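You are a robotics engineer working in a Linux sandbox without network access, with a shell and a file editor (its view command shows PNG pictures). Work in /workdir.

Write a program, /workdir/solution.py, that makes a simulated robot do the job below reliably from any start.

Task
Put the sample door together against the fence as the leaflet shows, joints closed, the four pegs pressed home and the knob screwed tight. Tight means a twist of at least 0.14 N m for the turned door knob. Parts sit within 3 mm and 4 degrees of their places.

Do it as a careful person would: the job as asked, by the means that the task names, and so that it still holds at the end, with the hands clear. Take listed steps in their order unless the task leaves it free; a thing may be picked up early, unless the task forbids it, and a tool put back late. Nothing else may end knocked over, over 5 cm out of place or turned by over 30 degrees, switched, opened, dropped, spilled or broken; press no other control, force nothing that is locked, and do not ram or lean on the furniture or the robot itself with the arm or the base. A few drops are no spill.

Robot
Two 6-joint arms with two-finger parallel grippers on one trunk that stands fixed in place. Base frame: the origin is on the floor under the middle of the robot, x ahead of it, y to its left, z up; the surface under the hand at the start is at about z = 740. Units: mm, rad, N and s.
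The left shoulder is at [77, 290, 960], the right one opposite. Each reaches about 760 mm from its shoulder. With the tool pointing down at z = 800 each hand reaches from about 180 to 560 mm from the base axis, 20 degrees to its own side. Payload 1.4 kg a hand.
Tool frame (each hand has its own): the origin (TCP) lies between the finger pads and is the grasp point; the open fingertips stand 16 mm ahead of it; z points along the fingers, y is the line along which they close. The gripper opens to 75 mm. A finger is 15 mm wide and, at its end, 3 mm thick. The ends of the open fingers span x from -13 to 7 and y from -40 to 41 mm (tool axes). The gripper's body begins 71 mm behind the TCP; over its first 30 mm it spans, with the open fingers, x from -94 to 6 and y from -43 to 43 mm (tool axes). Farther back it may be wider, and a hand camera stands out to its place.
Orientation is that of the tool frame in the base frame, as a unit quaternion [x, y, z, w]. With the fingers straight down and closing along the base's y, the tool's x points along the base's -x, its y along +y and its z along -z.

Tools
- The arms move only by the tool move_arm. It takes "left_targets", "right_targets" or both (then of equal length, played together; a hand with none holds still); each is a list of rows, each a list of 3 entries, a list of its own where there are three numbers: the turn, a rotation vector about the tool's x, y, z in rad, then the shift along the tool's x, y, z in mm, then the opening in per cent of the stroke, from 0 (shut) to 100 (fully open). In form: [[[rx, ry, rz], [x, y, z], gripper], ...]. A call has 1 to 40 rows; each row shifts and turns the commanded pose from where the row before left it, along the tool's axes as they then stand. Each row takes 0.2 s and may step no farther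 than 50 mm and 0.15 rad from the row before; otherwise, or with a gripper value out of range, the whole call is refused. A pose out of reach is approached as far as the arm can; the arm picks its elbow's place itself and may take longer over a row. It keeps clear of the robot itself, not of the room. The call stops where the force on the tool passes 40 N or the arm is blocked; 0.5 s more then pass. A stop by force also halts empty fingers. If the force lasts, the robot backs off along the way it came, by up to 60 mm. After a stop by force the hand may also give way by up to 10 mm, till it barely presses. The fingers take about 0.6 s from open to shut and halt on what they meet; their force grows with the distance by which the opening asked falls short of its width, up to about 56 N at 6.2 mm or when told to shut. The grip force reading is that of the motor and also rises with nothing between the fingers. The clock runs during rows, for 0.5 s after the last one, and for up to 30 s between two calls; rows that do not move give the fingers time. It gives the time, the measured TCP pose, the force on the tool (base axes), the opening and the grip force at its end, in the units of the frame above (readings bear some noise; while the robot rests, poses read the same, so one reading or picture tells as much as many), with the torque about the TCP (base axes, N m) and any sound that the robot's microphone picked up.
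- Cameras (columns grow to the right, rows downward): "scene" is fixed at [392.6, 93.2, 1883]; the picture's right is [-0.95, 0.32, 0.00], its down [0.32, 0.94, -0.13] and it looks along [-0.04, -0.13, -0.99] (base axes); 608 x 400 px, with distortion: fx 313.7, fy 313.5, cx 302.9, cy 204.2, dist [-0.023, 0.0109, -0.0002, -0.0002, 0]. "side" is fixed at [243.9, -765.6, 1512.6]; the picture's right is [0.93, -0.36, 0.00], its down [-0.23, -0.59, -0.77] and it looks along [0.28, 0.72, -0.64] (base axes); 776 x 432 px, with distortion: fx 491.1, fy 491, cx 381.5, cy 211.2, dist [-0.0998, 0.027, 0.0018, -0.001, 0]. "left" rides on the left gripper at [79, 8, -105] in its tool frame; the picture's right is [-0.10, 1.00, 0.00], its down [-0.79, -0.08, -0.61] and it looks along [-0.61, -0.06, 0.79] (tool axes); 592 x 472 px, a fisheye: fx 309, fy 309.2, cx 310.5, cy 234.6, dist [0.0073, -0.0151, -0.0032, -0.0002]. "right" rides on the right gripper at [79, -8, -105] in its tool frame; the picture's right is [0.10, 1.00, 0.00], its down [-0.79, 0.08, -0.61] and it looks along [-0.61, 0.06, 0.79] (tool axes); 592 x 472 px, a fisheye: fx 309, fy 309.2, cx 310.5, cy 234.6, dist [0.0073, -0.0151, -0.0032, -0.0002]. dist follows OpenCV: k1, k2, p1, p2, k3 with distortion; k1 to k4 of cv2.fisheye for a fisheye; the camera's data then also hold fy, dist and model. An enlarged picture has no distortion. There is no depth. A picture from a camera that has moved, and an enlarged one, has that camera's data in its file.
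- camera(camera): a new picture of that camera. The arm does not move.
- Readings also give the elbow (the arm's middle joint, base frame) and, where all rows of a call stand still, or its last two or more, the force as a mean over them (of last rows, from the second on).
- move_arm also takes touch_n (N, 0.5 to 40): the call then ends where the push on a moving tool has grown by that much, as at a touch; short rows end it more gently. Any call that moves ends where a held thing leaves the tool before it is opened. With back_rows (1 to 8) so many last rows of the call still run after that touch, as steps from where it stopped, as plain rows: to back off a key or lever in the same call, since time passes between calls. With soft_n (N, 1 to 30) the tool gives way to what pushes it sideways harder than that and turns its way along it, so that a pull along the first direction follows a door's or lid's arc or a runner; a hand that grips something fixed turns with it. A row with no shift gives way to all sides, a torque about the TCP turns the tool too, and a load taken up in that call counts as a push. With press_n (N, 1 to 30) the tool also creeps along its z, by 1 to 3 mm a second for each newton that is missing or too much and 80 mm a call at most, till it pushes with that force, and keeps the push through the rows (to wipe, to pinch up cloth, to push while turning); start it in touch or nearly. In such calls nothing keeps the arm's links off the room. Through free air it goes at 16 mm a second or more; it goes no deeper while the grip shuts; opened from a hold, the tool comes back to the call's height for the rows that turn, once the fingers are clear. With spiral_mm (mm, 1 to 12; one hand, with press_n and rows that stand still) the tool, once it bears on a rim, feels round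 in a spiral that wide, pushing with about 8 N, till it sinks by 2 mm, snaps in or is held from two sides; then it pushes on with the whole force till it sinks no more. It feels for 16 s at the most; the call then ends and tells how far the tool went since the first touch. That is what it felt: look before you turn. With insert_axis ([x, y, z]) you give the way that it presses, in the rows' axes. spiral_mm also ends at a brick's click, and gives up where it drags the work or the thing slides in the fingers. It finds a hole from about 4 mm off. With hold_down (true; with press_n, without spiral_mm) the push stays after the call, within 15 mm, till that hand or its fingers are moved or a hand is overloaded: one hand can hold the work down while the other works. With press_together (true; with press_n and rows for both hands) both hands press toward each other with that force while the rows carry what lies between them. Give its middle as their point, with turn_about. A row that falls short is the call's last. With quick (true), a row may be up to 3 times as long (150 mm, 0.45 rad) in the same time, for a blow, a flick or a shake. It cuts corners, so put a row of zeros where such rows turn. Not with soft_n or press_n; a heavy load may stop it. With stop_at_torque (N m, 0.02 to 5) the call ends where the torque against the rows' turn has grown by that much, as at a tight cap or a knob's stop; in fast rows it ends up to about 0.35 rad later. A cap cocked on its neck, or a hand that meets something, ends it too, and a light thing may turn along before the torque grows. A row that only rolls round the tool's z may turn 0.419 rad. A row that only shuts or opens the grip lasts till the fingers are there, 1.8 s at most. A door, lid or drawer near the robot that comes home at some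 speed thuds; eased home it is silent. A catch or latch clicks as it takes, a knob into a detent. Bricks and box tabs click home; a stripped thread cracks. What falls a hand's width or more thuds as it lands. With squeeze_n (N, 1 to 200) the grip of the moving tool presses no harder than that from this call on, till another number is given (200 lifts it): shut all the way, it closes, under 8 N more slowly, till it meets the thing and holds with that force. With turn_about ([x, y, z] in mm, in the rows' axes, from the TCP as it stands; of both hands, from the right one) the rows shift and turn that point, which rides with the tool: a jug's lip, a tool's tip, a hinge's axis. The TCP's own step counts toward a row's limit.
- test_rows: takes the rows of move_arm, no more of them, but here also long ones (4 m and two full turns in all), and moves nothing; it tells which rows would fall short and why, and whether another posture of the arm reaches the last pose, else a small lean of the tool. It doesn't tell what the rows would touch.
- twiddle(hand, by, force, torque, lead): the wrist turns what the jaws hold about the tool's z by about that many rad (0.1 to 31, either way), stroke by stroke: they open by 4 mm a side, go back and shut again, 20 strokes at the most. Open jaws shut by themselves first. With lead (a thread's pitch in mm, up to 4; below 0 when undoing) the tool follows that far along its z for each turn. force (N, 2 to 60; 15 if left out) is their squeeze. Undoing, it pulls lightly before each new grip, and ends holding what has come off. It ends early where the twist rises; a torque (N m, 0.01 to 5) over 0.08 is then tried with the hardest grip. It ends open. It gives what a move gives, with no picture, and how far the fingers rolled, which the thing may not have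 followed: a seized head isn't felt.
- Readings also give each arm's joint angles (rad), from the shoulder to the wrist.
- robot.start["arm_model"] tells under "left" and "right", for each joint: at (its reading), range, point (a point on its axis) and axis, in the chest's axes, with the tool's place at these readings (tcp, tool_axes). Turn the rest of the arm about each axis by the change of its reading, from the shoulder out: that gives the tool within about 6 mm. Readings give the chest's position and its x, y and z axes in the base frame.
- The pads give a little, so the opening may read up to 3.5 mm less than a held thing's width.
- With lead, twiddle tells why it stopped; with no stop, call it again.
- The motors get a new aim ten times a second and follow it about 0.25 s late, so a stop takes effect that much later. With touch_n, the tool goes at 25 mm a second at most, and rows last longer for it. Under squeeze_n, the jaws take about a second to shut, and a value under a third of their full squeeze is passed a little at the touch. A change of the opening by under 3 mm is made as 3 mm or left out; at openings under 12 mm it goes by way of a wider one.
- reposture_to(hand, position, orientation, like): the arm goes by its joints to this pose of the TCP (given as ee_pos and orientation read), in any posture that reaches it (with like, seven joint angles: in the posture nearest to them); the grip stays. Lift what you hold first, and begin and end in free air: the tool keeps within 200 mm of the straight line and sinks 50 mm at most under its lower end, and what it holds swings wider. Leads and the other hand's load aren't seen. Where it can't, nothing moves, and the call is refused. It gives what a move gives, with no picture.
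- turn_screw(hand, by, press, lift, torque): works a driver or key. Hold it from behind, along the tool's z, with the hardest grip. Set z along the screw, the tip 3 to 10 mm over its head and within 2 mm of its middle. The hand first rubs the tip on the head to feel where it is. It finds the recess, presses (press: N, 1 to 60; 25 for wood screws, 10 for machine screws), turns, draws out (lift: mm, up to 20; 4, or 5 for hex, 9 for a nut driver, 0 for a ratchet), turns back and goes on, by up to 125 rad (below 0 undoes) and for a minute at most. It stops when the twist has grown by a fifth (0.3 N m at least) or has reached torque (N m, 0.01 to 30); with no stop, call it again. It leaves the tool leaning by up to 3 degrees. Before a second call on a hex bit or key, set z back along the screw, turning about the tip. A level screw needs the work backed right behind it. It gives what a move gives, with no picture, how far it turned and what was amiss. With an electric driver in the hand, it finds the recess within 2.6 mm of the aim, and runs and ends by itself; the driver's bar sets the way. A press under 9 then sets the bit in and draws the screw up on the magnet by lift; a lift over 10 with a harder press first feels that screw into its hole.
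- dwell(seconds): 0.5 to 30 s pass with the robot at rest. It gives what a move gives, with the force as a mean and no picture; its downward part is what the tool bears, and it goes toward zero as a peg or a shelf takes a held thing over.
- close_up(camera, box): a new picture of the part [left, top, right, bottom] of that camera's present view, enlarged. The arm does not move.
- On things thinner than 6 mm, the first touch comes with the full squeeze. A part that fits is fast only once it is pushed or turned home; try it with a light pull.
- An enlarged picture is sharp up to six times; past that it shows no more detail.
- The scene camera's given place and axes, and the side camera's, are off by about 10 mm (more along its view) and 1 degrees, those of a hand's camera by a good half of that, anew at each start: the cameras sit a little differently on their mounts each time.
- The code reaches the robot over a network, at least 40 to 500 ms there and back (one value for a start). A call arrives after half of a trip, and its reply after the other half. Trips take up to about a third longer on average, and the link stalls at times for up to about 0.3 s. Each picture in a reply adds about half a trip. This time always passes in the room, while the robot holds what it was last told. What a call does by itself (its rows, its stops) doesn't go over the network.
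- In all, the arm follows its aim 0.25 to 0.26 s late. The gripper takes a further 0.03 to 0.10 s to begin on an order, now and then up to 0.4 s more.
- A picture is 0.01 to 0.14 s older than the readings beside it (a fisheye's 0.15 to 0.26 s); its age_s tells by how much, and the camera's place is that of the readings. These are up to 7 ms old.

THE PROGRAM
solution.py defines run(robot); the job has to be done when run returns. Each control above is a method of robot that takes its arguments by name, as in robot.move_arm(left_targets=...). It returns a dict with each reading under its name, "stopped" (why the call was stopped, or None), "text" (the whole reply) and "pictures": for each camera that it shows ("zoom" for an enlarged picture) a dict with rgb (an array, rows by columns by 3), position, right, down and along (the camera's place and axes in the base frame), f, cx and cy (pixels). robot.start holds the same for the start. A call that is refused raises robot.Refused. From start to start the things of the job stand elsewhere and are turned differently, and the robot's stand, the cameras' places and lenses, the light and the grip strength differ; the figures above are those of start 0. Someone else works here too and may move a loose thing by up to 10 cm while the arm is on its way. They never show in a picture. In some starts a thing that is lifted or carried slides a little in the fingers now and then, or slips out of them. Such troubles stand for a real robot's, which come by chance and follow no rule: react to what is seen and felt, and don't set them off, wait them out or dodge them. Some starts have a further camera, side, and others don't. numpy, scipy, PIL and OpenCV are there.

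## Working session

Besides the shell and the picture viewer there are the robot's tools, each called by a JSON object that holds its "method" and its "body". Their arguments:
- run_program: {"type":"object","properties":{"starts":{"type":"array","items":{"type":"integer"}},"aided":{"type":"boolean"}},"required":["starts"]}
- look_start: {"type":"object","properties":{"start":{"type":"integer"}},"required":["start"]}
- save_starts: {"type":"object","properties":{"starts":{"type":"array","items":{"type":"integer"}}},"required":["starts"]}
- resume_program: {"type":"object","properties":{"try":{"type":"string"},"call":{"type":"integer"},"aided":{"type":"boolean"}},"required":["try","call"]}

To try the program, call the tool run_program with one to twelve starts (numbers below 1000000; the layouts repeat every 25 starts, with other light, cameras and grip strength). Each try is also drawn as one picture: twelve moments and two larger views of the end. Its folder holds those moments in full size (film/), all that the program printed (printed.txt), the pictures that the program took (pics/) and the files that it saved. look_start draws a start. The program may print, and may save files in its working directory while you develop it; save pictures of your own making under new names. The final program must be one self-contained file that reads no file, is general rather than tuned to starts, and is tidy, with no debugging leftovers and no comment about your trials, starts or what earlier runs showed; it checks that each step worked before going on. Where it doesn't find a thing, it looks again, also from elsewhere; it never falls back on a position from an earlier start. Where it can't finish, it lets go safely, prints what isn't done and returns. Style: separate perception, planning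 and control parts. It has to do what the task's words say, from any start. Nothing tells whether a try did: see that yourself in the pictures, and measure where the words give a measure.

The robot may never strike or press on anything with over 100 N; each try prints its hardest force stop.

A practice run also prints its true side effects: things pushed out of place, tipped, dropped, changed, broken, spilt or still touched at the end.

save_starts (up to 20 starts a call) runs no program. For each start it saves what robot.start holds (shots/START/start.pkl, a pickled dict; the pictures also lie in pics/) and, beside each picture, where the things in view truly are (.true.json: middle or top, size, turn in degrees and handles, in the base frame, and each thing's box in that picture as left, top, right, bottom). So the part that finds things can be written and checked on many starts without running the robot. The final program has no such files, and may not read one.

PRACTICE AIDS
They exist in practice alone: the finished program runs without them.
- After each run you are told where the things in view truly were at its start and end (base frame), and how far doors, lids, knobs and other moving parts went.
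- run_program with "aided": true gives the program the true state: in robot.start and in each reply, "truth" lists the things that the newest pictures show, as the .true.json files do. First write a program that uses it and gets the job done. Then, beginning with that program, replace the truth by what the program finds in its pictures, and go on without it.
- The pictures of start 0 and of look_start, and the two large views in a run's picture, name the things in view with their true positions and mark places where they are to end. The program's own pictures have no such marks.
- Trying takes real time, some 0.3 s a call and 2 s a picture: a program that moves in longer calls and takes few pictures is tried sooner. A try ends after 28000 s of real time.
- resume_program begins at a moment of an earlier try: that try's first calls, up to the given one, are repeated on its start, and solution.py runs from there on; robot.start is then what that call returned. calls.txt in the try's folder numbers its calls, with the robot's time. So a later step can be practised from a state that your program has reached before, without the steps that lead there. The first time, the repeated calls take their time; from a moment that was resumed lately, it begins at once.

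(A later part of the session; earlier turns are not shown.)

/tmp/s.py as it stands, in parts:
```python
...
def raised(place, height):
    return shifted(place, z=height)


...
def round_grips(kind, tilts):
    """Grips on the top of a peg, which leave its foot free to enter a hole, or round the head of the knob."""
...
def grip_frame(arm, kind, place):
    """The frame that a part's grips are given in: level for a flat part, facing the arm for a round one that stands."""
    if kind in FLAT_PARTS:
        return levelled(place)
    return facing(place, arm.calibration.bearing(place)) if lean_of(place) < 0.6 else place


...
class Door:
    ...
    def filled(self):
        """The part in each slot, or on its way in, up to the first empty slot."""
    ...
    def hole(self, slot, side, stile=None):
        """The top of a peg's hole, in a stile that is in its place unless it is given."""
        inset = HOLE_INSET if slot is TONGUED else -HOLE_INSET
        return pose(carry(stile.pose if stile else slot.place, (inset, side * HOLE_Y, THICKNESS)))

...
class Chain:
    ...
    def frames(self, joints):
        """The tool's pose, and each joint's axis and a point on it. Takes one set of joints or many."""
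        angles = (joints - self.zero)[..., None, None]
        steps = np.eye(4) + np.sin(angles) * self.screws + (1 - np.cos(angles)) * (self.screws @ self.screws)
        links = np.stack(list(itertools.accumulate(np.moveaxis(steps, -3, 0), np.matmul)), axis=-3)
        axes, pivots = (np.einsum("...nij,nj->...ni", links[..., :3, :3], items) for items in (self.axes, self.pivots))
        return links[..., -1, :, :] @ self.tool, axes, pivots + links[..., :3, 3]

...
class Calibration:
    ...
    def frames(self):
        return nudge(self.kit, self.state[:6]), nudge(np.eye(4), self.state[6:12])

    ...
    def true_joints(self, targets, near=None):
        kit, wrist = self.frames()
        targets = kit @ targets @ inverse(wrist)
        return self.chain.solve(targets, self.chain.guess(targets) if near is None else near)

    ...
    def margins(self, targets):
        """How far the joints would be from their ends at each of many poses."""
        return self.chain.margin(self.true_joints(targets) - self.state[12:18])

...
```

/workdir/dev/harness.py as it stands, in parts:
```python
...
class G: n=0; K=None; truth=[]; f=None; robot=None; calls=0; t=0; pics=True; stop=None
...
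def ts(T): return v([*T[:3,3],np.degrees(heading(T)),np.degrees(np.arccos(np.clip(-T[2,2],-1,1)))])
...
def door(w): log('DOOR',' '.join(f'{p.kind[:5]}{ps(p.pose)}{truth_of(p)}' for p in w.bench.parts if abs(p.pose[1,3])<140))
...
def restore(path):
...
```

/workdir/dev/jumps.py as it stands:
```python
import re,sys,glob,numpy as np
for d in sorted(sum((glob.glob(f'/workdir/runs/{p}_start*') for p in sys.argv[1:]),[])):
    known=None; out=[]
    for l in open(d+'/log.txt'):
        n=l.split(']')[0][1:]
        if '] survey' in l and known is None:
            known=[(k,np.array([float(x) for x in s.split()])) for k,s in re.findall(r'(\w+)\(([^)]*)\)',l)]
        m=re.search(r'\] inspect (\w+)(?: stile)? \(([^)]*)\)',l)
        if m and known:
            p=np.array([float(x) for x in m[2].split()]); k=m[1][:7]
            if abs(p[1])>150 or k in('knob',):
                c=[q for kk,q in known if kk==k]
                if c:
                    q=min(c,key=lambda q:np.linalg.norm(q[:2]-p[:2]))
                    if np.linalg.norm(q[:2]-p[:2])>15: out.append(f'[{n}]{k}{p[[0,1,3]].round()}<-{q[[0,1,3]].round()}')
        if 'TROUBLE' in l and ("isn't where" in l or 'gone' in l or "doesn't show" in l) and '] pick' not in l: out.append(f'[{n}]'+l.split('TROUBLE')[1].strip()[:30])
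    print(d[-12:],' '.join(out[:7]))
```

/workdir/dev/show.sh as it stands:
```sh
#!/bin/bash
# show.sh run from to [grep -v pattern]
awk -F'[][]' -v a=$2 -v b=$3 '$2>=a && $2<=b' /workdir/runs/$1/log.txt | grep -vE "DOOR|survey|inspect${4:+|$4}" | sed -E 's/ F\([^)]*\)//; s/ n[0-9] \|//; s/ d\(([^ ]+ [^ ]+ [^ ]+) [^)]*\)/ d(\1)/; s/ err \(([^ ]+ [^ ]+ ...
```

View /tmp/m.jpg

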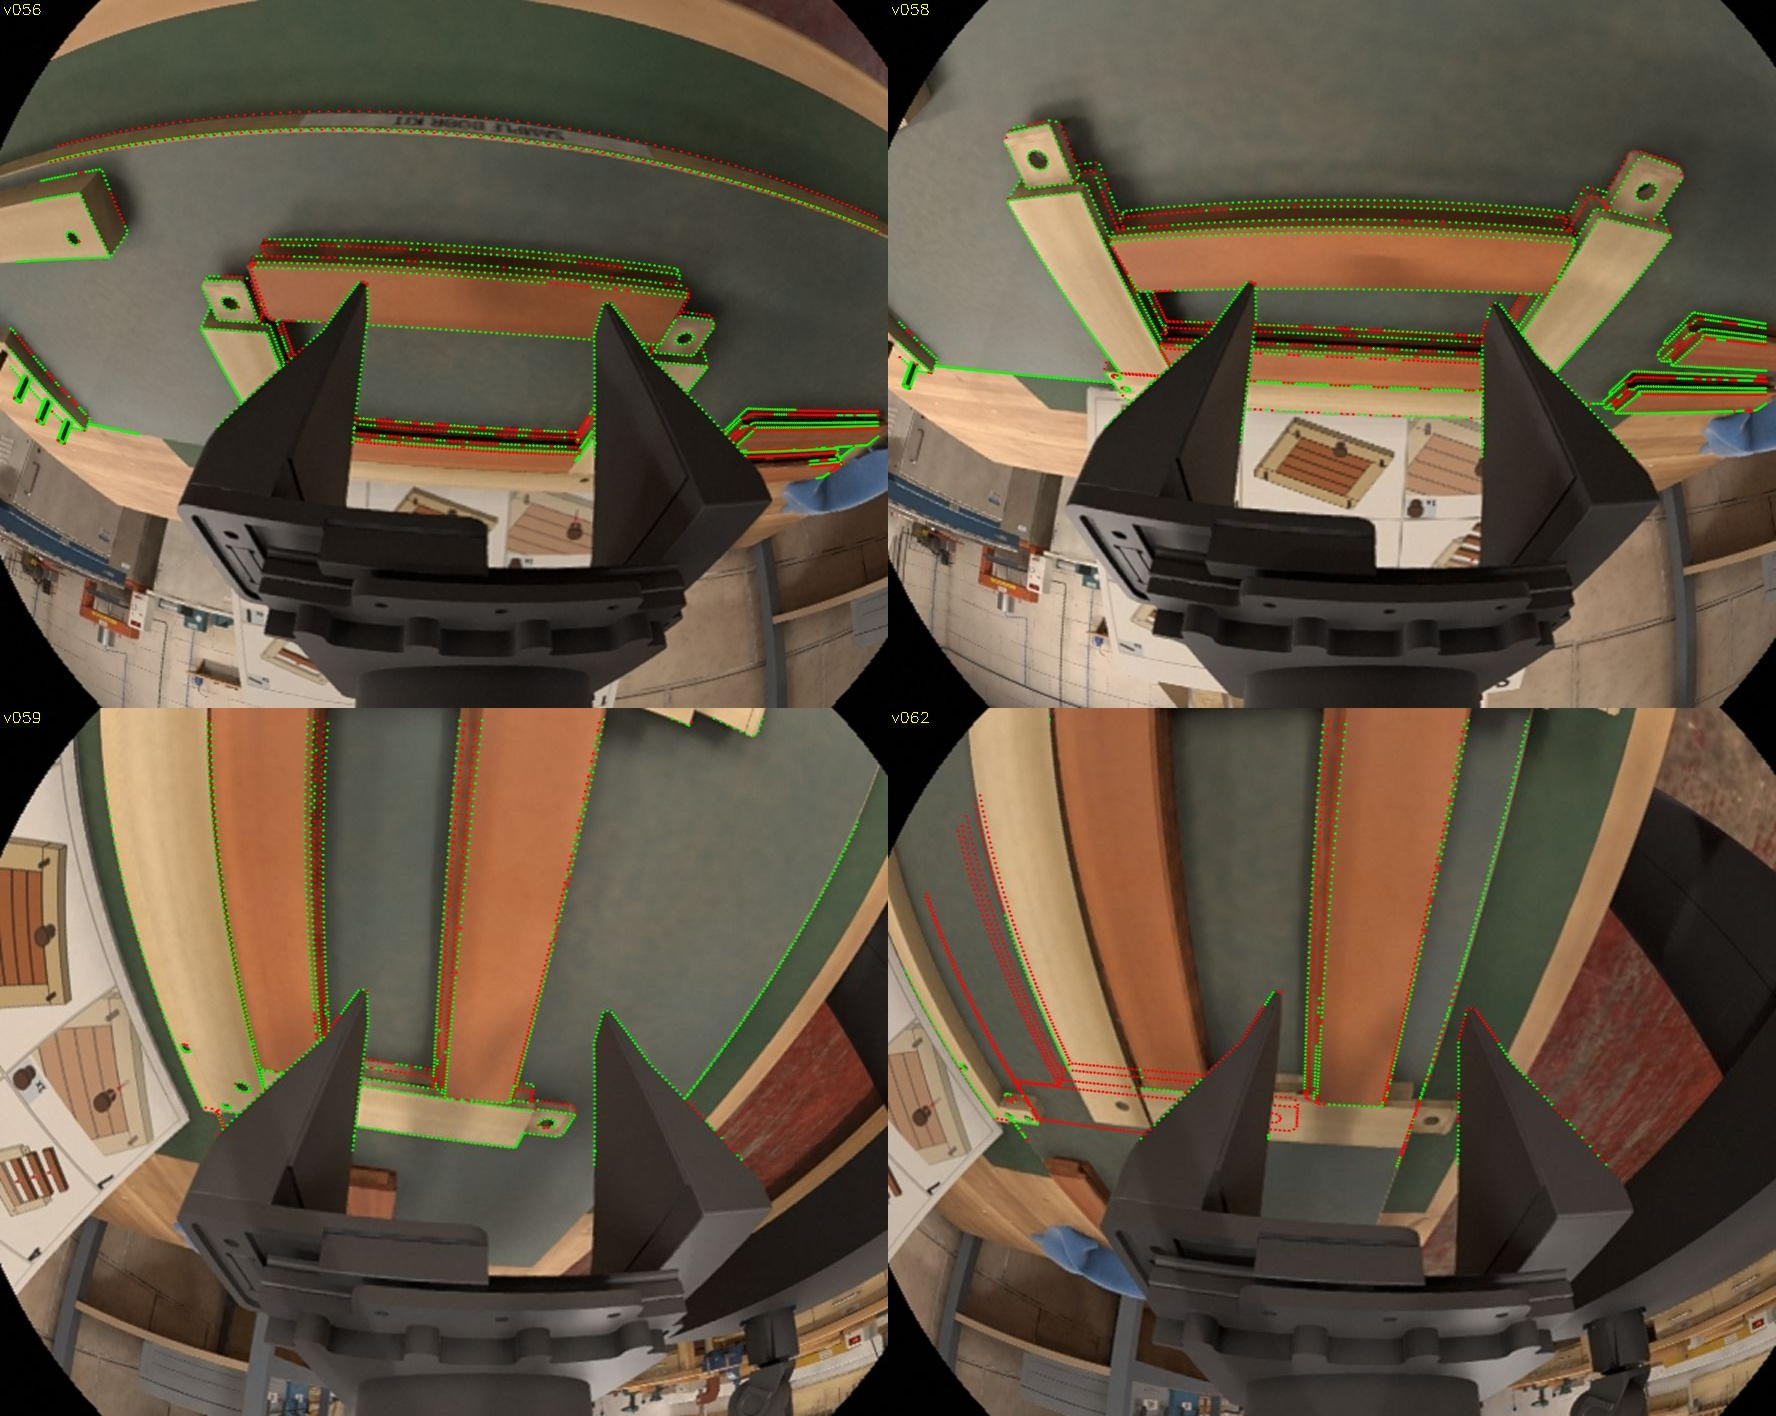

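```bash
cd /workdir
cat > /tmp/a.py <<'E'
import sys; sys.path.insert(0,'/workdir/dev')
from harness import *
j=restore('039_start207/cp_419.pkl')
print(G.K[:3,3])
f=j.door.filled()
h=j.door.hole(GROOVED,1,f[GROOVED])
for arm in j.worker.arms:
    print(arm.side, np.degrees(arm.calibration.state[12:18]).round(1), arm.calibration.frames()[0][:3,3])
    for tilts in ((20,28,35,42,48),):
        gs=round_grips('peg',tilts)
        for g in gs[:10]:
            T=np.array([grip_frame(arm,'peg',p)@g.tool for p in (h,raised(h,-15),raised(h,35),raised(h,50))])
            print(ts(g.tool),arm.calibration.margins(T).round(3), np.degrees(arm.calibration.true_joints(T)[-1]-arm.calibration.state[12:18]).round(0))
print(np.degrees(j.worker.arms[0].chain.low),np.degrees(j.worker.arms[0].chain.high))
E
python3 /tmp/a.py; W=200 dev/show.sh 039_start207 239 312 "line|settle|dip" | head -50
```

```text
[510. -80. 757.]
left [ 0.6  0.2 -0.4 -2.6 -0.5  0.3] [516.35 -88.05 749.29]
(-8.9 0.0 38.3 -0.0 20.0) [-1. -1. -1. -1.] [nan nan nan nan nan nan]
(-10.6 0.0 38.2 -0.0 28.0) [-1. -1. -1. -1.] [nan nan nan nan nan nan]
(-11.9 0.0 37.8 -0.0 35.0) [ 0.13  0.17 -0.03 -1.  ] [nan nan nan nan nan nan]
(-12.9 0.0 37.2 -0.0 42.0) [0.53 0.54 0.47 0.43] [26. 58. 53. 30. 90.  0.]
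(-13.7 0.0 36.5 -0.0 48.0) [0.74 0.75 0.7  0.68] [26. 53. 67. 15. 91.  0.]
(-7.7 4.5 38.3 -30.0 20.0) [-1. -1. -1. -1.] [nan nan nan nan nan nan]
(-9.2 5.3 38.2 -30.0 28.0) [-1. -1. -1. -1.] [nan nan nan nan nan nan]
(-10.3 5.9 37.8 -30.0 35.0) [-1. -1. -1. -1.] [nan nan nan nan nan nan]
(-11.2 6.5 37.2 -30.0 42.0) [0.31 0.33 0.22 0.17] [ 21.  66.  38.  43.  68. -27.]
(-11.8 6.8 36.5 -30.0 48.0) [0.55 0.56 0.5  0.46] [ 20.  59.  55.  27.  65. -25.]
right [-0.6 -0.1  0.2  1.2  1.1 -1.3] [504.9  -89.35 751.29]
(-8.9 0.0 38.3 -0.0 20.0) [-1. -1. -1. -1.] [nan nan nan nan nan nan]
(-10.6 0.0 38.2 -0.0 28.0) [-1. -1. -1. -1.] [nan nan nan nan nan nan]
(-11.9 0.0 37.8 -0.0 35.0) [-1.   -0.15 -1.   -1.  ] [nan nan nan nan nan nan]
(-12.9 0.0 37.2 -0.0 42.0) [0.4  0.42 0.33 0.28] [30. 63. 45. 30. 89.  2.]
(-13.7 0.0 36.5 -0.0 48.0) [0.64 0.65 0.59 0.57] [30. 56. 61. 15. 89.  2.]
(-7.7 4.5 38.3 -30.0 20.0) [-1. -1. -1. -1.] [nan nan nan nan nan nan]
(-9.2 5.3 38.2 -30.0 28.0) [-1. -1. -1. -1.] [nan nan nan nan nan nan]
(-10.3 5.9 37.8 -30.0 35.0) [-1. -1. -1. -1.] [nan nan nan nan nan nan]
(-11.2 6.5 37.2 -30.0 42.0) [ 0.12  0.15 -0.03 -0.19] [ 35.  76.  18.  49. 111.  29.]
(-11.8 6.8 36.5 -30.0 48.0) [0.42 0.43 0.36 0.32] [ 36.  63.  47.  28. 114.  27.]
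[-148.    -88.     28.65  -88.      2.   -118.  ] [173. 118. 175.  88. 178. 118.]
[239] look #59 l (-35.7 0.2 69.1 0 40) sh 0.77/2160 d(-1 -0.3 -0.9) board (3.9 1.8 0 0 0) 0.67/554 T(-0.4 -0.7 0 0 0)
[239] ===== laying board 4 t=505 real=683
[239] fetch board None
[240] swing l (137.8 305.1 67.4 0.2 40) e(0 2.5 -2.5)
[241] look #60 l (136.8 301.9 68.4 0.5 39.8) sh 0.74/658 d(-1.1 -0.7 -1.6) board (109.5 305.2 0 -0.1 0) 0.69/480 T(0 -0.2 0 0 0)
[244] swing l (-340.8 596.7 231 60.5 5.9) e(-1.7 -1.4 -0.2)
[248] fetch board None
[249] swing l (142.4 306.1 67.4 0 40) e(-0.3 -1.4 -0.1)
[250] look #61 l (142.4 306.4 67.2 -0.1 39.9) sh 0.62/728 d(-0.3 -1.1 -0.3) board (109.7 305.3 0 179.9 0) 0.57/566 T(4.8 -0.3 0 0 0)
[253] swing l (-341.3 596.9 231.1 60.6 5.9) e(-2.1 -0.5 -0.9)
[257] fetch board None
[258] swing l (139 305.3 67.4 -0.1 40) e(-1.1 -2.4 -1)
[259] look #62 l (140 307.8 68.3 0 40) sh 0.73/648 d(-0.1 0 0) board (109.5 305.3 0 0 0) 0.69/480 T(0 -0.3 0 0 0)
[267] look #63 l (116.2 310.3 66.3 -0.1 40.1) sh 0.77/832 d(-0.4 0.1 -0.7) board (93.6 306 0 0.5 0) 0.68/480 T(-0.1 -0.1 0 1 0)
[267] fetch board None
[268] swing l (122.8 306.3 67.4 0.5 40) e(0.4 -3.3 -1.2)
[269] look #64 l (122.6 309.9 68.4 0.5 39.9) sh 0.78/810 d(0.1 0.4 -0.2) board (93.7 305.8 0 0.4 0) 0.69/480 T(-0.2 0.2 0 1 0)
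[278] look #65 l (99.8 308 66 0.9 40.4) sh 0.78/872 d(-0.4 -0.7 -0.7) board (76.2 305.5 0 1.5 0) 0.69/480 T(-0.7 -0.5 0 2 0)
[278] fetch board None
[279] swing l (105.5 306.2 67.4 1.5 40) e(0.9 -1.8 0)
[280] look #66 l (104.9 308.6 67.5 1.5 40) sh 0.77/858 d(0.3 0.6 0.1) board (76.2 305.2 0 1.6 0) 0.71/480 T(-0.7 -0.3 0 2 0)
[291] look #67 l (87.4 308.4 65.8 2.1 40.2) sh 0.78/897 d(-0.3 -0.5 -0.2) board (61.2 304.9 0 2.7 0) 0.71/480 T(-0.7 -1 0 3 0)
[291] fetch board left grip (2.5 -20.6 19.4 -90 40) open 57 final True
[292] swing l (64.7 284.5 67.4 -87.3 40) e(-1.4 -3.3 -2.9)
[293] look #68 l (65.1 288.1 68.4 -86.9 40.3) sh 0.77/1485 d(-1 0.4 -1.9) board (61.1 303.8 0 2.7 0) 0.71/378 T(-0.6 0.1 0 3 0)
[296] look #69 l (62.8 283.7 39.8 -87.3 40.3) sh 0.78/1106 d(0.7 0.2 0) board (60.7 303.6 0 2.8 0) 0.66/375 T(-0.2 0.3 0 3 0)
[299] look #70 l (63.5 283.3 18.7 -87.3 40.2) sh 0.79/470 d(0.1 -0.1 0.2) board (60 303.2 0.3 2.5 0.3) 0.50/203 T(-0.5 0.7 -0.3 2 0)
[299] pick board opening 40.3 force 50.1
[302] swing l (-100.4 -19.7 69.4 -89.8 40.3) e(-0.2 -3 3.7)
[303] look #71 l (-98.8 -15.8 65.8 -89.7 39.7) sh 0.83/636 d(1.4 0.9 0.1) board (-101.5 4.5 47.6 0.2 0.8) 0.49/204 T(0 1.6 -0.5 0 1)
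[307] look #72 l (-100.6 -19.6 21.9 -89.7 40.3) sh 0.76/422 d(0 0 0.1) board (-103.3 0.3 3.4 0.1 0.3) 0.52/205 T(-0.2 1.7 -0.4 0 0)
[312] look #73 l (-100 -20.4 69.9 -89.8 40.5) sh 0.75/1344 d(-0.1 0.3 -0.3) board (-104 0.9 0 0.1 0) 0.71/360 T(0.5 1 0 0 0)
[312] ===== pushing board 4 home t=648 real=839
```

```bash
cd /workdir; python3 dev/jumps.py 031 037 039 | cut -c1-260; W=210 dev/show.sh 039_start217 0 2000 | grep -n "=====" | head -30
```

```text
s/031_start0 [493]peg[ -62. -154.   26.]<-[   5. -375.    0.]
/031_start11 [517]peg[ -62. -152.   18.]<-[   5. -375.    0.] [550]peg[ -62. -152.   18.]<-[   5. -375.    0.] [573]peg[ -62. -152.   18.]<-[   5. -375.    0.]
/031_start12 [157]board[-97. 271. -45.]<-[-114.  306.   -0.] [159]board[-98. 268. -43.]<-[-114.  306.   -0.] [184]board[-119.  180.  180.]<-[-114.  306.   -0.] [313]board[ 79. 306.  -1.]<-[109. 305.  -0.] [325]board[ 65. 306.  -2.]<-[ 35. 306.  -0.] [460]tongu
/031_start15 [148]board[-119.  270. -179.]<-[-179.  216.   -1.] [283]board[ 78. 304.  -0.]<-[110. 306.  -0.] [294]board[ 53. 305.  -0.]<-[ 36. 306.   0.] [499]peg[ -42. -152.   22.]<-[   5. -375.    0.]
s/031_start3 [258]board[ 82. 305.  -0.]<-[109. 306.  -0.] [268]board[ 57. 305.  -1.]<-[ 35. 306.   0.]
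s/031_start8 [175]board[-99. 297.   0.]<-[-38. 306.   0.] [323]board[ 82. 305.   0.]<-[110. 305.   0.]
037_start101 [142]board[-107.  300.   -2.]<-[-37. 305.   0.] [286]board[  8. 401.  36.]<-[ 36. 305.   0.] [475]peg[ -39. -152.   25.]<-[   5. -375.    0.]
037_start102 [247]board[ 80. 307.  -0.]<-[110. 305.  -0.] [259]board[ 56. 308.  -0.]<-[ 35. 306.  -0.] [485]the peg isn't where it was [504]the peg isn't where it was [513]the peg isn't where it was [522]the peg isn't where it was [531]the peg isn't where it w
037_start103 [260]board[ 80. 305.  -1.]<-[110. 306.  -0.] [270]board[ 62. 304.  -1.]<-[ 35. 306.   0.] [512]peg[  17. -185.   18.]<-[   5. -375.    0.] [554]peg[  16. -183.   17.]<-[   5. -375.    0.] [620]peg[  22. -179.   17.]<-[   5. -375.    0.] [666]peg[ 
037_start104 [245]board[ 81. 305.  -0.]<-[109. 306.  -0.] [255]board[ 55. 306.  -1.]<-[ 35. 306.  -0.] [283]board[-23. 268. 180.]<-[-39. 306.  -0.] [431]the peg isn't where it was [440]the peg isn't where it was [449]the peg isn't where it was [458]the peg isn
037_start105 [267]board[-121.  154.    0.]<-[-39. 306.  -0.]
037_start106 [140]board[-122.  271.    0.]<-[-107.  208.   -6.] [281]board[ 93. 307.   0.]<-[110. 306.   0.] [291]the kit doesn't show as expect [293]the kit doesn't show as expect [297]the kit doesn't show as expect
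037_start108 [209]board[-122.  273.   -0.]<-[-38. 306.  -0.] [341]board[ 80. 306.   0.]<-[110. 306.  -0.] [532]peg[  17. -179.    4.]<-[   5. -375.    0.] [572]peg[  16. -180.    4.]<-[   5. -375.    0.] [613]peg[  17. -179.    4.]<-[   5. -375.    0.] [653]pe
037_start112 [284]board[ 78. 305.  -1.]<-[110. 305.  -0.] [294]board[ 52. 304.  -2.]<-[ 36. 305.  -0.] [536]peg[  -2. -180.   23.]<-[   5. -375.    0.] [579]peg[  -1. -180.   24.]<-[   5. -375.    0.] [618]peg[  -5. -181.   24.]<-[   5. -375.    0.] [662]peg[ 
037_start113 [279]board[-120.  240.  180.]<-[-39. 305.  -0.]
037_start115 [83]rail[  55. -286.   -0.]<-[  39. -280.   -0.] [85]rail[  55. -285.   -0.]<-[  39. -280.   -0.] [257]board[-119.  271.   -0.]<-[-180.  215.   -1.] [397]board[ 69. 304.  -1.]<-[ 35. 305.  -0.] [419]board[ -3. 270. 180.]<-[-40. 305.  -0.] [728]kno
037_start119 [281]board[ 82. 306.   0.]<-[110. 306.  -0.] [290]board[ 67. 308.   1.]<-[ 36. 306.   0.] [386]tongued[-121. -269.    0.]<-[-146. -385.  -13.] [636]peg[ 15. 183. -18.]<-[   5. -375.    0.] [675]peg[ 16. 180. -18.]<-[   5. -375.    0.] [718]peg[ 18
037_start123 [276]board[-121.  209.  180.]<-[-38. 306.  -0.] [410]the peg isn't where it was [419]the peg isn't where it was
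039_start104 [251]board[ 79. 305.  -0.]<-[109. 306.  -0.] [263]board[ 52. 305.  -1.]<-[ 35. 306.  -0.]
039_start108 [168]board[-120.  271.   -1.]<-[-38. 306.  -0.] [271]board[ -7. 234.   1.]<-[-38. 306.  -0.] [320]board[ 80. 305.   0.]<-[110. 306.  -0.] [341]board[ 88. 305.   0.]<-[110. 306.  -0.] [352]board[ 87. 306.   0.]<-[110. 306.  -0.] [362]board[ 59. 306
039_start112 [135]board[-123.  181. -180.]<-[-112.  305.   -0.] [296]board[ 80. 306.  -2.]<-[110. 305.  -0.] [305]board[ 64. 307.  -3.]<-[ 36. 305.  -0.] [523]peg[ -21. -152.   28.]<-[   5. -375.    0.] [721]knob[-118.  -91.   42.]<-[ -26. -338.   -0.]
039_start207 [269]board[ 94. 306.   0.]<-[110. 299.  -0.] [280]board[ 76. 305.   2.]<-[110. 299.  -0.] [293]board[ 61. 304.   3.]<-[ 36. 299.   0.] [444]peg[  40. -210.    1.]<-[  43. -375.    0.] [468]peg[  38. -150.    8.]<-[  43. -375.    0.] [513]peg[  -1.
039_start210 
039_start216 [273]board[105. 322.  -1.]<-[110. 306.  -0.] [275]the board isn't where it was
039_start217 [263]board[ 93. 305.   0.]<-[109. 306.  -0.] [272]board[ 75. 305.   2.]<-[109. 306.  -0.] [282]board[ 58. 304.   2.]<-[ 35. 306.  -0.] [299]board[ 56. 304.   2.]<-[ 35. 306.  -0.] [320]board[ 52. 304.   2.]<-[ 35. 306.  -0.]
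039_start218 [272]board[ 83. 306.   0.]<-[109. 306.  -0.] [285]board[ 60. 307.   1.]<-[ 35. 306.   0.]
039_start220 [273]the kit doesn't show as expect [276]the kit doesn't show as expect [280]the kit doesn't show as expect [298]the kit doesn't show as expect [301]the kit doesn't show as expect [305]the kit doesn't show as expect [321]the kit doesn't show as ex
039_start221 
039_start222 [227]board[-119.  241.    0.]<-[-142.  248. -151.] [288]board[ 68. 305.  -0.]<-[ 35. 305.  -0.] [297]board[ 52. 305.  -1.]<-[ 35. 305.  -0.]
039_start224 
32:[36] ===== pushing the right rail home t=75 real=160
43:[47] ===== laying the left rail t=93 real=183
97:[105] ===== pushing the left rail home t=196 real=314
108:[116] ===== laying board 1 t=214 real=336
132:[139] ===== pushing board 1 home t=252 real=384
151:[158] ===== squaring the rails for board 2 t=295 real=436
158:[167] ===== laying board 2 t=313 real=456
183:[191] ===== pushing board 2 home t=358 real=504
200:[209] ===== laying board 3 t=391 real=549
222:[230] ===== pushing board 3 home t=427 real=592
237:[250] ===== laying board 4 t=460 real=633
315:[342] ===== pushing board 4 home t=619 real=807
328:[356] ===== squaring the rails for the tongued stile t=645 real=838
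337:[367] ===== laying the tongued stile t=669 real=860
359:[389] ===== pushing the tongued stile home t=704 real=910
381:[411] ===== pushing the tongued stile home t=736 real=967
401:[432] ===== pushing the tongued stile home t=764 real=1029
421:[452] ===== pushing the tongued stile home t=791 real=1082
448:[481] ===== pushing the tongued stile home t=831 real=1140
470:[505] ===== pushing the tongued stile home t=865 real=1195
489:[524] ===== pushing the tongued stile home t=891 real=1248
508:[543] ===== pushing the tongued stile home t=916 real=1299
532:[567] ===== pushing the tongued stile home t=952 real=1355
```

```bash
cd /workdir; W=200 dev/show.sh 039_start217 378 425 | head -50; grep DOOR runs/039_start217/log.txt | grep -E "^\[(367|389|411)\]" | sed -E 's/board\([^)]*\)T\([^)]*\)//g; s/ 0\.0/ 0/g; s/ -0\.0/ 0/g' | cut -c1-330
```

```text
[378] swing r (-109.6 1.8 70.9 90.2 0.3) e(1.8 -0.4 0.9)
[379] look #88 r (-111.7 4.2 70.4 90.5 0.9) sh 0.91/221 d(-0.4 2 0.4) tongued (-114.4 4.3 51.7 0.5 0.9) 0.60/177 T(0.8 0.9 -2.2 0 1)
[380] line (-109.4 2.2 42.7 90.1 0.5) e(2.4 -0.7 2.3) load (-114.6 2.9 21.8 0.1 0.8)
[381] line (-109.4 2.2 24.2 90.1 0.5) e(0.7 -0.3 1.1) load (-112.7 2.4 4.4 -0.1 0.2)
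[382] look #89 r (-109.3 2.4 22.7 90 0.6) sh 0.85/126 d(0.8 -0.2 -0.5) tongued (-111.9 2.1 4 -0.1 0.1) 0.55/176 T(0.4 0.9 -1.5 0 0)
[383] settle 1x left (-0.9 -0.6 -0.4 -0.4 0.4 0.1)
[384] look #90 r (-107.5 3.7 22.1 90 0) sh 0.85/130 d(-0.2 -0.2 -0.4) tongued (-110 3.5 3.5 -0.1 0.5) 0.57/176 T(0.5 1.6 -2.1 0 1)
[385] dip 4.1 -> (-110.3 3 1.6 -0.1 0.3)
[386] dip 2.2 -> (-110.4 2.9 1.5 -0.1 0.3)
[388] line (-107.4 3.2 67 90 0.2) e(-0.2 0.1 -0.7)
[389] look #91 r (-106.5 3.7 68.2 89.9 0.2) sh 0.66/609 d(0.7 0.7 0.4) tongued (-110.5 3.5 0 -0.1 0) 0.41/280 T(1 1.5 -0.5 0 0)
[389] ===== pushing the tongued stile home t=704 real=910
[390] swing r (-149.8 3.6 68.2 -0.1 25) e(0.1 4.3 0.7)
[391] look #92 r (-150.6 0.2 67.1 -0.4 25) sh 0.80/1772 d(-0.7 0.9 -0.5) tongued (-110.2 4.8 0 -0.3 0) 0.90/400 T(0.7 0.2 -0.5 0 0)
[393] line (-149.4 5 21.8 -0.3 25) e(-1.4 -0.3 -1.9)
[394] settle 1x left (-0.4 0.5 0.3 0.2 0.1 0.2)
[395] line (-139.4 1.7 21.7 0 25) e(-1.1 -4.8 -3.7) f(1 0 0)
[396] look #93 r (-139.1 5.8 24.2 0.3 25.6) sh 0.78/913 d(-0.8 -0.7 -1.2) tongued (-104.2 4.2 0 0 0) 0.94/334 T(0.7 -0.1 -0.5 0 0)
[397] line (-135.4 -0.7 21.7 0 25) e(-0.8 -2.2 -2.1) f(1 0 0)
[398] look #94 r (-134.3 2.1 23.9 0.5 25.6) sh 0.77/882 d(0.4 0.5 0.1) tongued (-99.3 4.2 0 0.3 0) 0.92/333 T(0.8 -0.2 -0.5 0 0)
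[399] line (-131.4 -2.2 21.7 0 25) e(0.7 -4.8 -3.4) f(1 0 0)
[400] look #95 r (-132.6 2.4 24.9 0.6 25.3) sh 0.76/882 d(-0.5 -0.2 -0.3) tongued (-98.1 4.4 0 0.2 0) 0.92/336 T(0.6 -0.5 -0.5 0 0)
[401] line (-127.4 -2 21.7 0 25) e(4.7 -4 -4) f(1 0 0)
[402] look #96 r (-132.1 2.4 25.8 0.6 24.5) sh 0.76/863 d(0 0.4 0) tongued (-97.8 4.3 0 0.2 0) 0.93/335 T(1.3 -0.3 -0.5 0 0)
[403] line (-123.4 -2.2 21.7 0 25) e(7.8 -4.2 -4) f(1 0 0)
[404] look #97 r (-131.9 2.4 25.5 0.6 23.9) sh 0.76/858 d(-0.6 0.4 -0.2) tongued (-97.8 4.3 0 0.1 0) 0.92/335 T(1.3 -0.3 -0.5 0 0)
[405] line (-123.1 -2.2 21.7 0 25) e(9.2 -4.4 -3.4) f(1 0 0)
[406] look #98 r (-131.9 2.5 25.5 0.6 24) sh 0.76/857 d(0.3 0.3 0.4) tongued (-97.9 4.3 0 0.1 0) 0.93/335 T(1.4 -0.3 -0.5 0 0)
[407] line (-121.2 -3.1 21.7 0 25) e(10.4 -5.6 -3.9)
[408] line (-130.9 -3.1 21.7 0 25) e(-0.5 -4.8 -4.8) f(8 0 0)
[409] line (-136.4 1.8 25.7 0.2 25) e(-2.6 2.4 0.3)
[410] line (-133.9 -0.6 68.2 -0.1 25.4) e(-1 -0.6 -1.1)
[411] look #99 r (-131.6 -0.8 69.4 -0.3 25.6) sh 0.80/1703 d(1.3 -0.9 0) tongued (-96.5 3.7 0 0 0) 0.93/384 T(0 -0.7 -0.5 0 0)
[411] ===== pushing the tongued stile home t=736 real=967
[412] swing r (-135.7 3.7 68.2 0 25) e(0.1 0.9 -0.5)
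[413] look #100 r (-136.9 2.6 68.7 0.1 25.2) sh 0.78/1641 d(-1.1 -0.2 -0.1) tongued (-97.3 3.8 0 0 0) 0.95/382 T(0.8 -0.8 -0.5 0 0)
[415] line (-136.6 3.8 21.8 0 25) e(0.2 0.3 -1.4)
[417] settle 2x left (0.5 0 -1 0.1 0 -0.1)
[418] line (-126.6 1.3 21.7 0 25) e(5.7 -6 -2.1) f(1 0 0)
[419] look #101 r (-133 7.9 23 0.6 24.4) sh 0.74/834 d(-0.7 0.7 -0.8) tongued (-97.6 3.5 0 0.1 0) 0.89/332 T(1.1 -0.5 -0.5 0 0)
[420] line (-122.9 -1.3 21.7 0 25) e(9.3 -8.4 -1.6) f(1 0 0)
[421] look #102 r (-132.8 7.8 23.2 0.7 23.9) sh 0.75/828 d(-0.6 0.6 -0.2) tongued (-97.6 3.3 0 0.1 0) 0.92/331 T(1.1 -0.3 -0.5 0 0)
[422] line (-122.9 -2.6 21.7 0 25) e(10.1 -10.1 -1.2) f(1 0 0)
[423] look #103 r (-132.8 7.7 23.1 0.8 23.9) sh 0.76/825 d(0.2 0.2 0.2) tongued (-97.6 3.3 0 0.2 0) 0.91/330 T(1.1 -0.3 -0.5 0 0)
[424] line (-122.9 -2.7 21.7 0 25) e(10.2 -10 -1.3) f(1 0 0)
[425] look #104 r (-133.1 7.7 23.2 1 23.8) sh 0.74/827 d(0 0.3 0.1) tongued (-97.7 3.5 0 0.1 0) 0.90/331 T(1.2 -0.5 -0.5 0 0)
[367] DOOR groov(113.4 0.8 0 -0.2 0)T(-1.4 -0.8 0 0 0) rail(21.1 -110.2 0 -0.6 0)T(-0.1 0.2 0 0 0) rail(21.0 112.6 0 179.3 0)T(0.0 -0.6 0 -180.0 0)    
[389] DOOR groov(113.2 0.8 0 -0.2 0)T(-1.2 -0.8 0 0 0) rail(21.1 -110.2 0 -0.6 0)T(-0.1 0.2 0 0 0) rail(20.9 112.1 0 179.4 0)T(0.1 -0.1 0 -180.0 0)     tongu(-110.5 3.5 0 -0.1 0)T(1.0 1.5 -0.5 0 0)
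[411] DOOR groov(113.6 0.9 0 -0.2 0)T(-0.6 -0.9 0 0 0) rail(21.0 -110.4 0 -0.1 0)T(-0.0 -0.6 0 0 0) rail(21.1 111.9 0 179.5 0)T(-0.1 0.1 0 -180.0 0)     tongu(-96.5 3.7 0 0 0)T(-0.0 -0.7 -0.5 0 0)
```

```bash
cd /workdir; cat > dev/doorhist.py <<'E'
import re,sys,numpy as np
for r in sys.argv[1:]:
    print(r); last=None
    for l in open(f'/workdir/runs/{r}/log.txt'):
        if '] DOOR' in l:
            ps=re.findall(r'(groov|tongu|rail)\(([^)]*)\)T\(([^)]*)\)',l)
            last=' '.join(f"{k[0]}({float(a.split()[0]):.1f},{float(a.split()[1]):.1f},{(float(a.split()[3])+90)%180-90:.1f}|{float(a.split()[0])+float(t.split()[0]):.0f},{float(a.split()[1])+float(t.split()[1]):.0f})" for k,a,t in sorted(ps,key=lambda p:(p[0],float(p[1].split()[1]))))
        if '=====' in l and last and 't(' in last: print(' ',l.split('] ')[0][1:],l.split('===== ')[1][:18],last)
E
python3 dev/doorhist.py 039_start112 039_start104 039_start216 039_start218
```

```text
039_start112
  408 squaring the rails g(113.2,-0.5,-0.4|113,-1) r(21.1,-112.0,-0.3|21,-112) r(20.6,110.9,-0.5|21,111) t(-110.9,0.9,-0.1|-110,0)
  419 pushing the tongue g(113.9,-0.9,-0.2|113,-1) r(20.8,-111.6,-0.5|21,-112) r(20.5,111.2,0.0|21,110) t(-110.4,1.1,0.2|-110,0)
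  439 pressing peg 1 hom g(115.0,-1.0,-0.7|113,-1) r(22.6,-110.8,-0.7|21,-112) r(25.4,111.1,-0.7|21,110) t(-69.8,-0.7,0.0|-70,-1)
  494 pressing peg 2 hom g(113.3,-0.9,-0.2|112,-1) r(22.0,-111.6,-0.2|21,-112) r(22.7,110.4,-0.2|21,110) t(-69.8,-0.7,0.0|-70,-1)
  561 pushing the tongue g(111.5,0.2,0.7|111,0) r(21.9,-111.9,0.7|21,-112) r(19.1,110.1,0.7|18,110) t(-70.7,-0.7,0.1|-72,-1)
  570 pressing peg 3 hom g(112.9,0.2,0.6|113,0) r(23.0,-111.7,0.6|21,-112) r(20.8,110.3,0.6|21,110) t(-69.9,-0.8,-0.1|-70,-1)
  612 pushing the tongue g(113.1,-0.2,0.0|113,0) r(22.1,-111.2,0.0|21,-112) r(22.1,110.8,0.0|21,110) t(-70.9,-0.8,0.1|-70,-1)
  621 pressing peg 4 hom g(113.8,-0.2,-0.1|113,0) r(22.6,-111.0,-0.1|21,-112) r(23.1,111.0,-0.1|21,110) t(-69.8,-1.4,0.1|-70,-1)
  681 pushing the tongue g(113.2,-0.6,0.1|112,0) r(22.3,-111.7,0.1|21,-112) r(22.1,110.3,0.1|20,110) t(-71.6,-0.5,0.0|-70,-1)
  693 screwing the knob  g(114.3,-0.6,-0.2|113,0) r(22.9,-111.3,-0.2|21,-112) r(23.7,110.7,-0.2|21,110) t(-69.8,-0.1,0.0|-70,-1)
  826 pushing the tongue g(110.7,0.1,-1.7|108,0) r(16.4,-108.2,-1.7|12,-108) r(23.1,113.7,-1.7|21,114) t(-74.8,2.7,-2.2|-74,6)
  835 pushing the tongue g(112.1,-0.0,-1.4|113,0) r(18.5,-108.8,-1.4|21,-109) r(23.9,113.1,-1.4|21,113) t(-70.7,4.2,0.1|-70,4)
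  847 None t=1702 real=2 g(114.0,-0.1,-1.2|113,0) r(20.7,-109.1,-1.2|21,-109) r(25.3,112.8,-1.2|21,113) t(-70.6,4.2,0.0|-70,4)
039_start104
039_start216
  369 pushing the tongue g(113.4,-0.5,-0.5|113,-1) r(21.2,-111.5,-0.4|21,-112) r(21.6,110.7,-0.5|21,110) t(-111.1,4.4,0.0|-110,6)
  394 pushing the tongue g(114.0,-0.5,-0.6|113,-1) r(21.1,-111.4,-0.5|21,-112) r(21.1,111.1,-0.1|21,110) t(-96.5,2.8,-0.1|-96,2)
  414 pushing the tongue g(114.4,-0.5,-0.6|113,-1) r(21.1,-111.4,-0.3|21,-112) r(21.0,110.9,0.1|21,110) t(-96.6,2.4,0.0|-96,1)
  434 pushing the tongue g(114.5,-0.5,-0.7|113,-1) r(21.1,-111.4,-0.2|21,-112) r(21.1,111.1,0.0|21,110) t(-96.5,2.5,-0.1|-96,1)
  455 pushing the tongue g(114.4,-0.5,-0.7|113,-1) r(21.1,-111.6,-0.2|21,-112) r(21.1,111.0,0.0|21,110) t(-96.5,2.1,-0.1|-96,1)
  480 pushing the tongue g(113.2,-0.5,-0.1|113,-1) r(21.6,-111.7,0.3|21,-112) r(21.3,110.9,0.1|21,110) t(-111.2,-2.1,0.2|-112,-2)
  505 pressing peg 1 hom g(114.0,-0.5,-0.3|113,-1) r(22.4,-111.0,-0.3|21,-112) r(23.6,111.0,-0.3|21,110) t(-69.7,-0.8,0.0|-70,-1)
  542 pressing peg 2 hom g(113.0,-0.9,-0.1|113,-1) r(21.7,-111.7,-0.1|21,-112) r(22.2,110.3,-0.1|21,110) t(-69.7,-0.8,0.0|-70,-1)
  582 pressing peg 3 hom g(113.2,-0.8,0.0|112,-1) r(22.2,-111.7,0.0|21,-112) r(22.3,110.3,0.0|21,110) t(-69.7,-0.8,0.0|-70,-1)
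  621 pushing the tongue g(112.8,-0.6,-0.1|112,-1) r(21.6,-111.4,-0.1|21,-112) r(22.0,110.6,-0.1|21,110) t(-71.2,-1.4,0.2|-70,-2)
  630 pressing peg 4 hom g(113.9,-0.6,-0.2|113,-1) r(22.5,-111.2,-0.2|21,-112) r(23.4,110.8,-0.2|21,110) t(-69.3,-1.1,0.0|-70,-1)
  668 screwing the knob  g(113.4,-0.7,0.1|113,-1) r(22.5,-111.8,0.1|21,-112) r(22.3,110.2,0.1|21,110) t(-69.7,-0.5,0.3|-70,0)
  776 pushing the tongue g(112.2,-0.0,-0.2|112,-1) r(20.8,-110.7,-0.2|19,-112) r(21.6,111.3,-0.2|21,110) t(-71.9,-1.9,-0.9|-72,-1)
  786 None t=1497 real=2 g(113.5,-0.1,-0.6|113,-1) r(21.3,-110.0,-0.6|21,-112) r(23.8,111.9,-0.6|21,110) t(-69.4,-1.0,0.0|-70,-1)
039_start218
  383 pushing the tongue g(113.2,0.5,-0.2|113,0) r(21.1,-111.0,0.0|21,-112) r(21.0,111.2,0.1|21,110) t(-112.5,1.6,0.1|-112,1)
  407 pushing the tongue g(113.9,0.7,-0.5|113,0) r(20.2,-111.2,0.1|21,-112) r(20.0,111.1,0.3|21,110) t(-97.6,1.9,0.0|-96,1)
  429 pushing the tongue g(114.2,0.7,-0.5|113,0) r(20.9,-111.6,0.2|21,-112) r(21.0,110.5,0.4|21,110) t(-96.6,1.7,-0.1|-96,1)
  450 pushing the tongue g(114.0,0.7,-0.6|113,0) r(20.1,-111.2,0.1|21,-112) r(20.1,110.9,0.1|21,110) t(-97.6,2.1,0.0|-96,1)
  475 pushing the tongue g(112.8,0.6,0.0|113,0) r(20.1,-111.2,0.1|21,-112) r(20.4,110.4,0.4|21,110) t(-112.3,1.1,0.0|-112,1)
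  497 pushing the tongue g(114.0,0.6,-0.6|113,0) r(20.8,-112.1,0.1|21,-112) r(20.8,110.2,0.4|21,110) t(-96.6,0.8,0.0|-96,1)
  517 pushing the tongue g(113.8,0.6,-0.5|113,0) r(20.3,-111.3,-0.2|21,-112) r(20.1,110.5,0.1|21,110) t(-97.1,1.2,0.3|-96,0)
  532 pressing peg 1 hom g(114.1,0.7,-0.6|113,-1) r(21.8,-109.3,-0.6|21,-112) r(24.3,112.7,-0.6|21,110) t(-69.7,-0.5,-0.1|-70,-1)
  572 pressing peg 2 hom g(112.7,-1.0,-0.4|112,-1) r(21.0,-111.4,-0.4|20,-112) r(22.5,110.6,-0.4|21,110) t(-69.7,-0.5,-0.1|-70,-1)
  636 pushing the tongue g(112.1,-0.9,0.1|112,-1) r(21.3,-112.0,0.1|20,-112) r(20.9,110.0,0.1|20,110) t(-70.9,-1.1,-0.2|-70,-1)
  647 pressing peg 3 hom g(113.2,-0.9,0.0|113,-1) r(22.1,-111.8,0.0|21,-112) r(22.3,110.2,0.0|21,110) t(-69.7,0.5,0.0|-70,-1)
  685 pushing the tongue g(113.0,0.1,0.0|113,-1) r(22.1,-111.0,0.0|21,-112) r(21.9,111.0,0.0|21,110) t(-70.9,-0.3,0.1|-70,-1)
  694 pressing peg 4 hom g(113.8,0.1,0.0|113,-1) r(22.8,-110.9,0.0|21,-112) r(22.9,111.1,0.0|21,110) t(-69.7,-0.6,0.0|-70,-1)
  737 screwing the knob  g(112.9,-0.0,0.0|113,-1) r(21.9,-110.9,0.0|21,-112) r(22.0,111.1,0.0|21,110) t(-70.4,-1.0,0.3|-70,-2)
  866 pushing the tongue g(112.0,-0.1,0.1|108,0) r(21.3,-111.3,0.1|13,-111) r(20.7,110.7,0.1|20,111) t(-75.6,-3.5,-2.1|-74,1)
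  877 pushing the tongue g(113.0,-0.2,-0.1|113,-1) r(21.8,-111.0,-0.1|21,-111) r(22.1,111.0,-0.1|21,111) t(-70.2,1.1,0.0|-70,1)
  886 None t=1822 real=2 g(113.8,-0.2,-0.1|113,-1) r(22.6,-111.0,-0.1|21,-111) r(22.9,111.0,-0.1|21,111) t(-69.9,0.7,0.0|-70,1)
```

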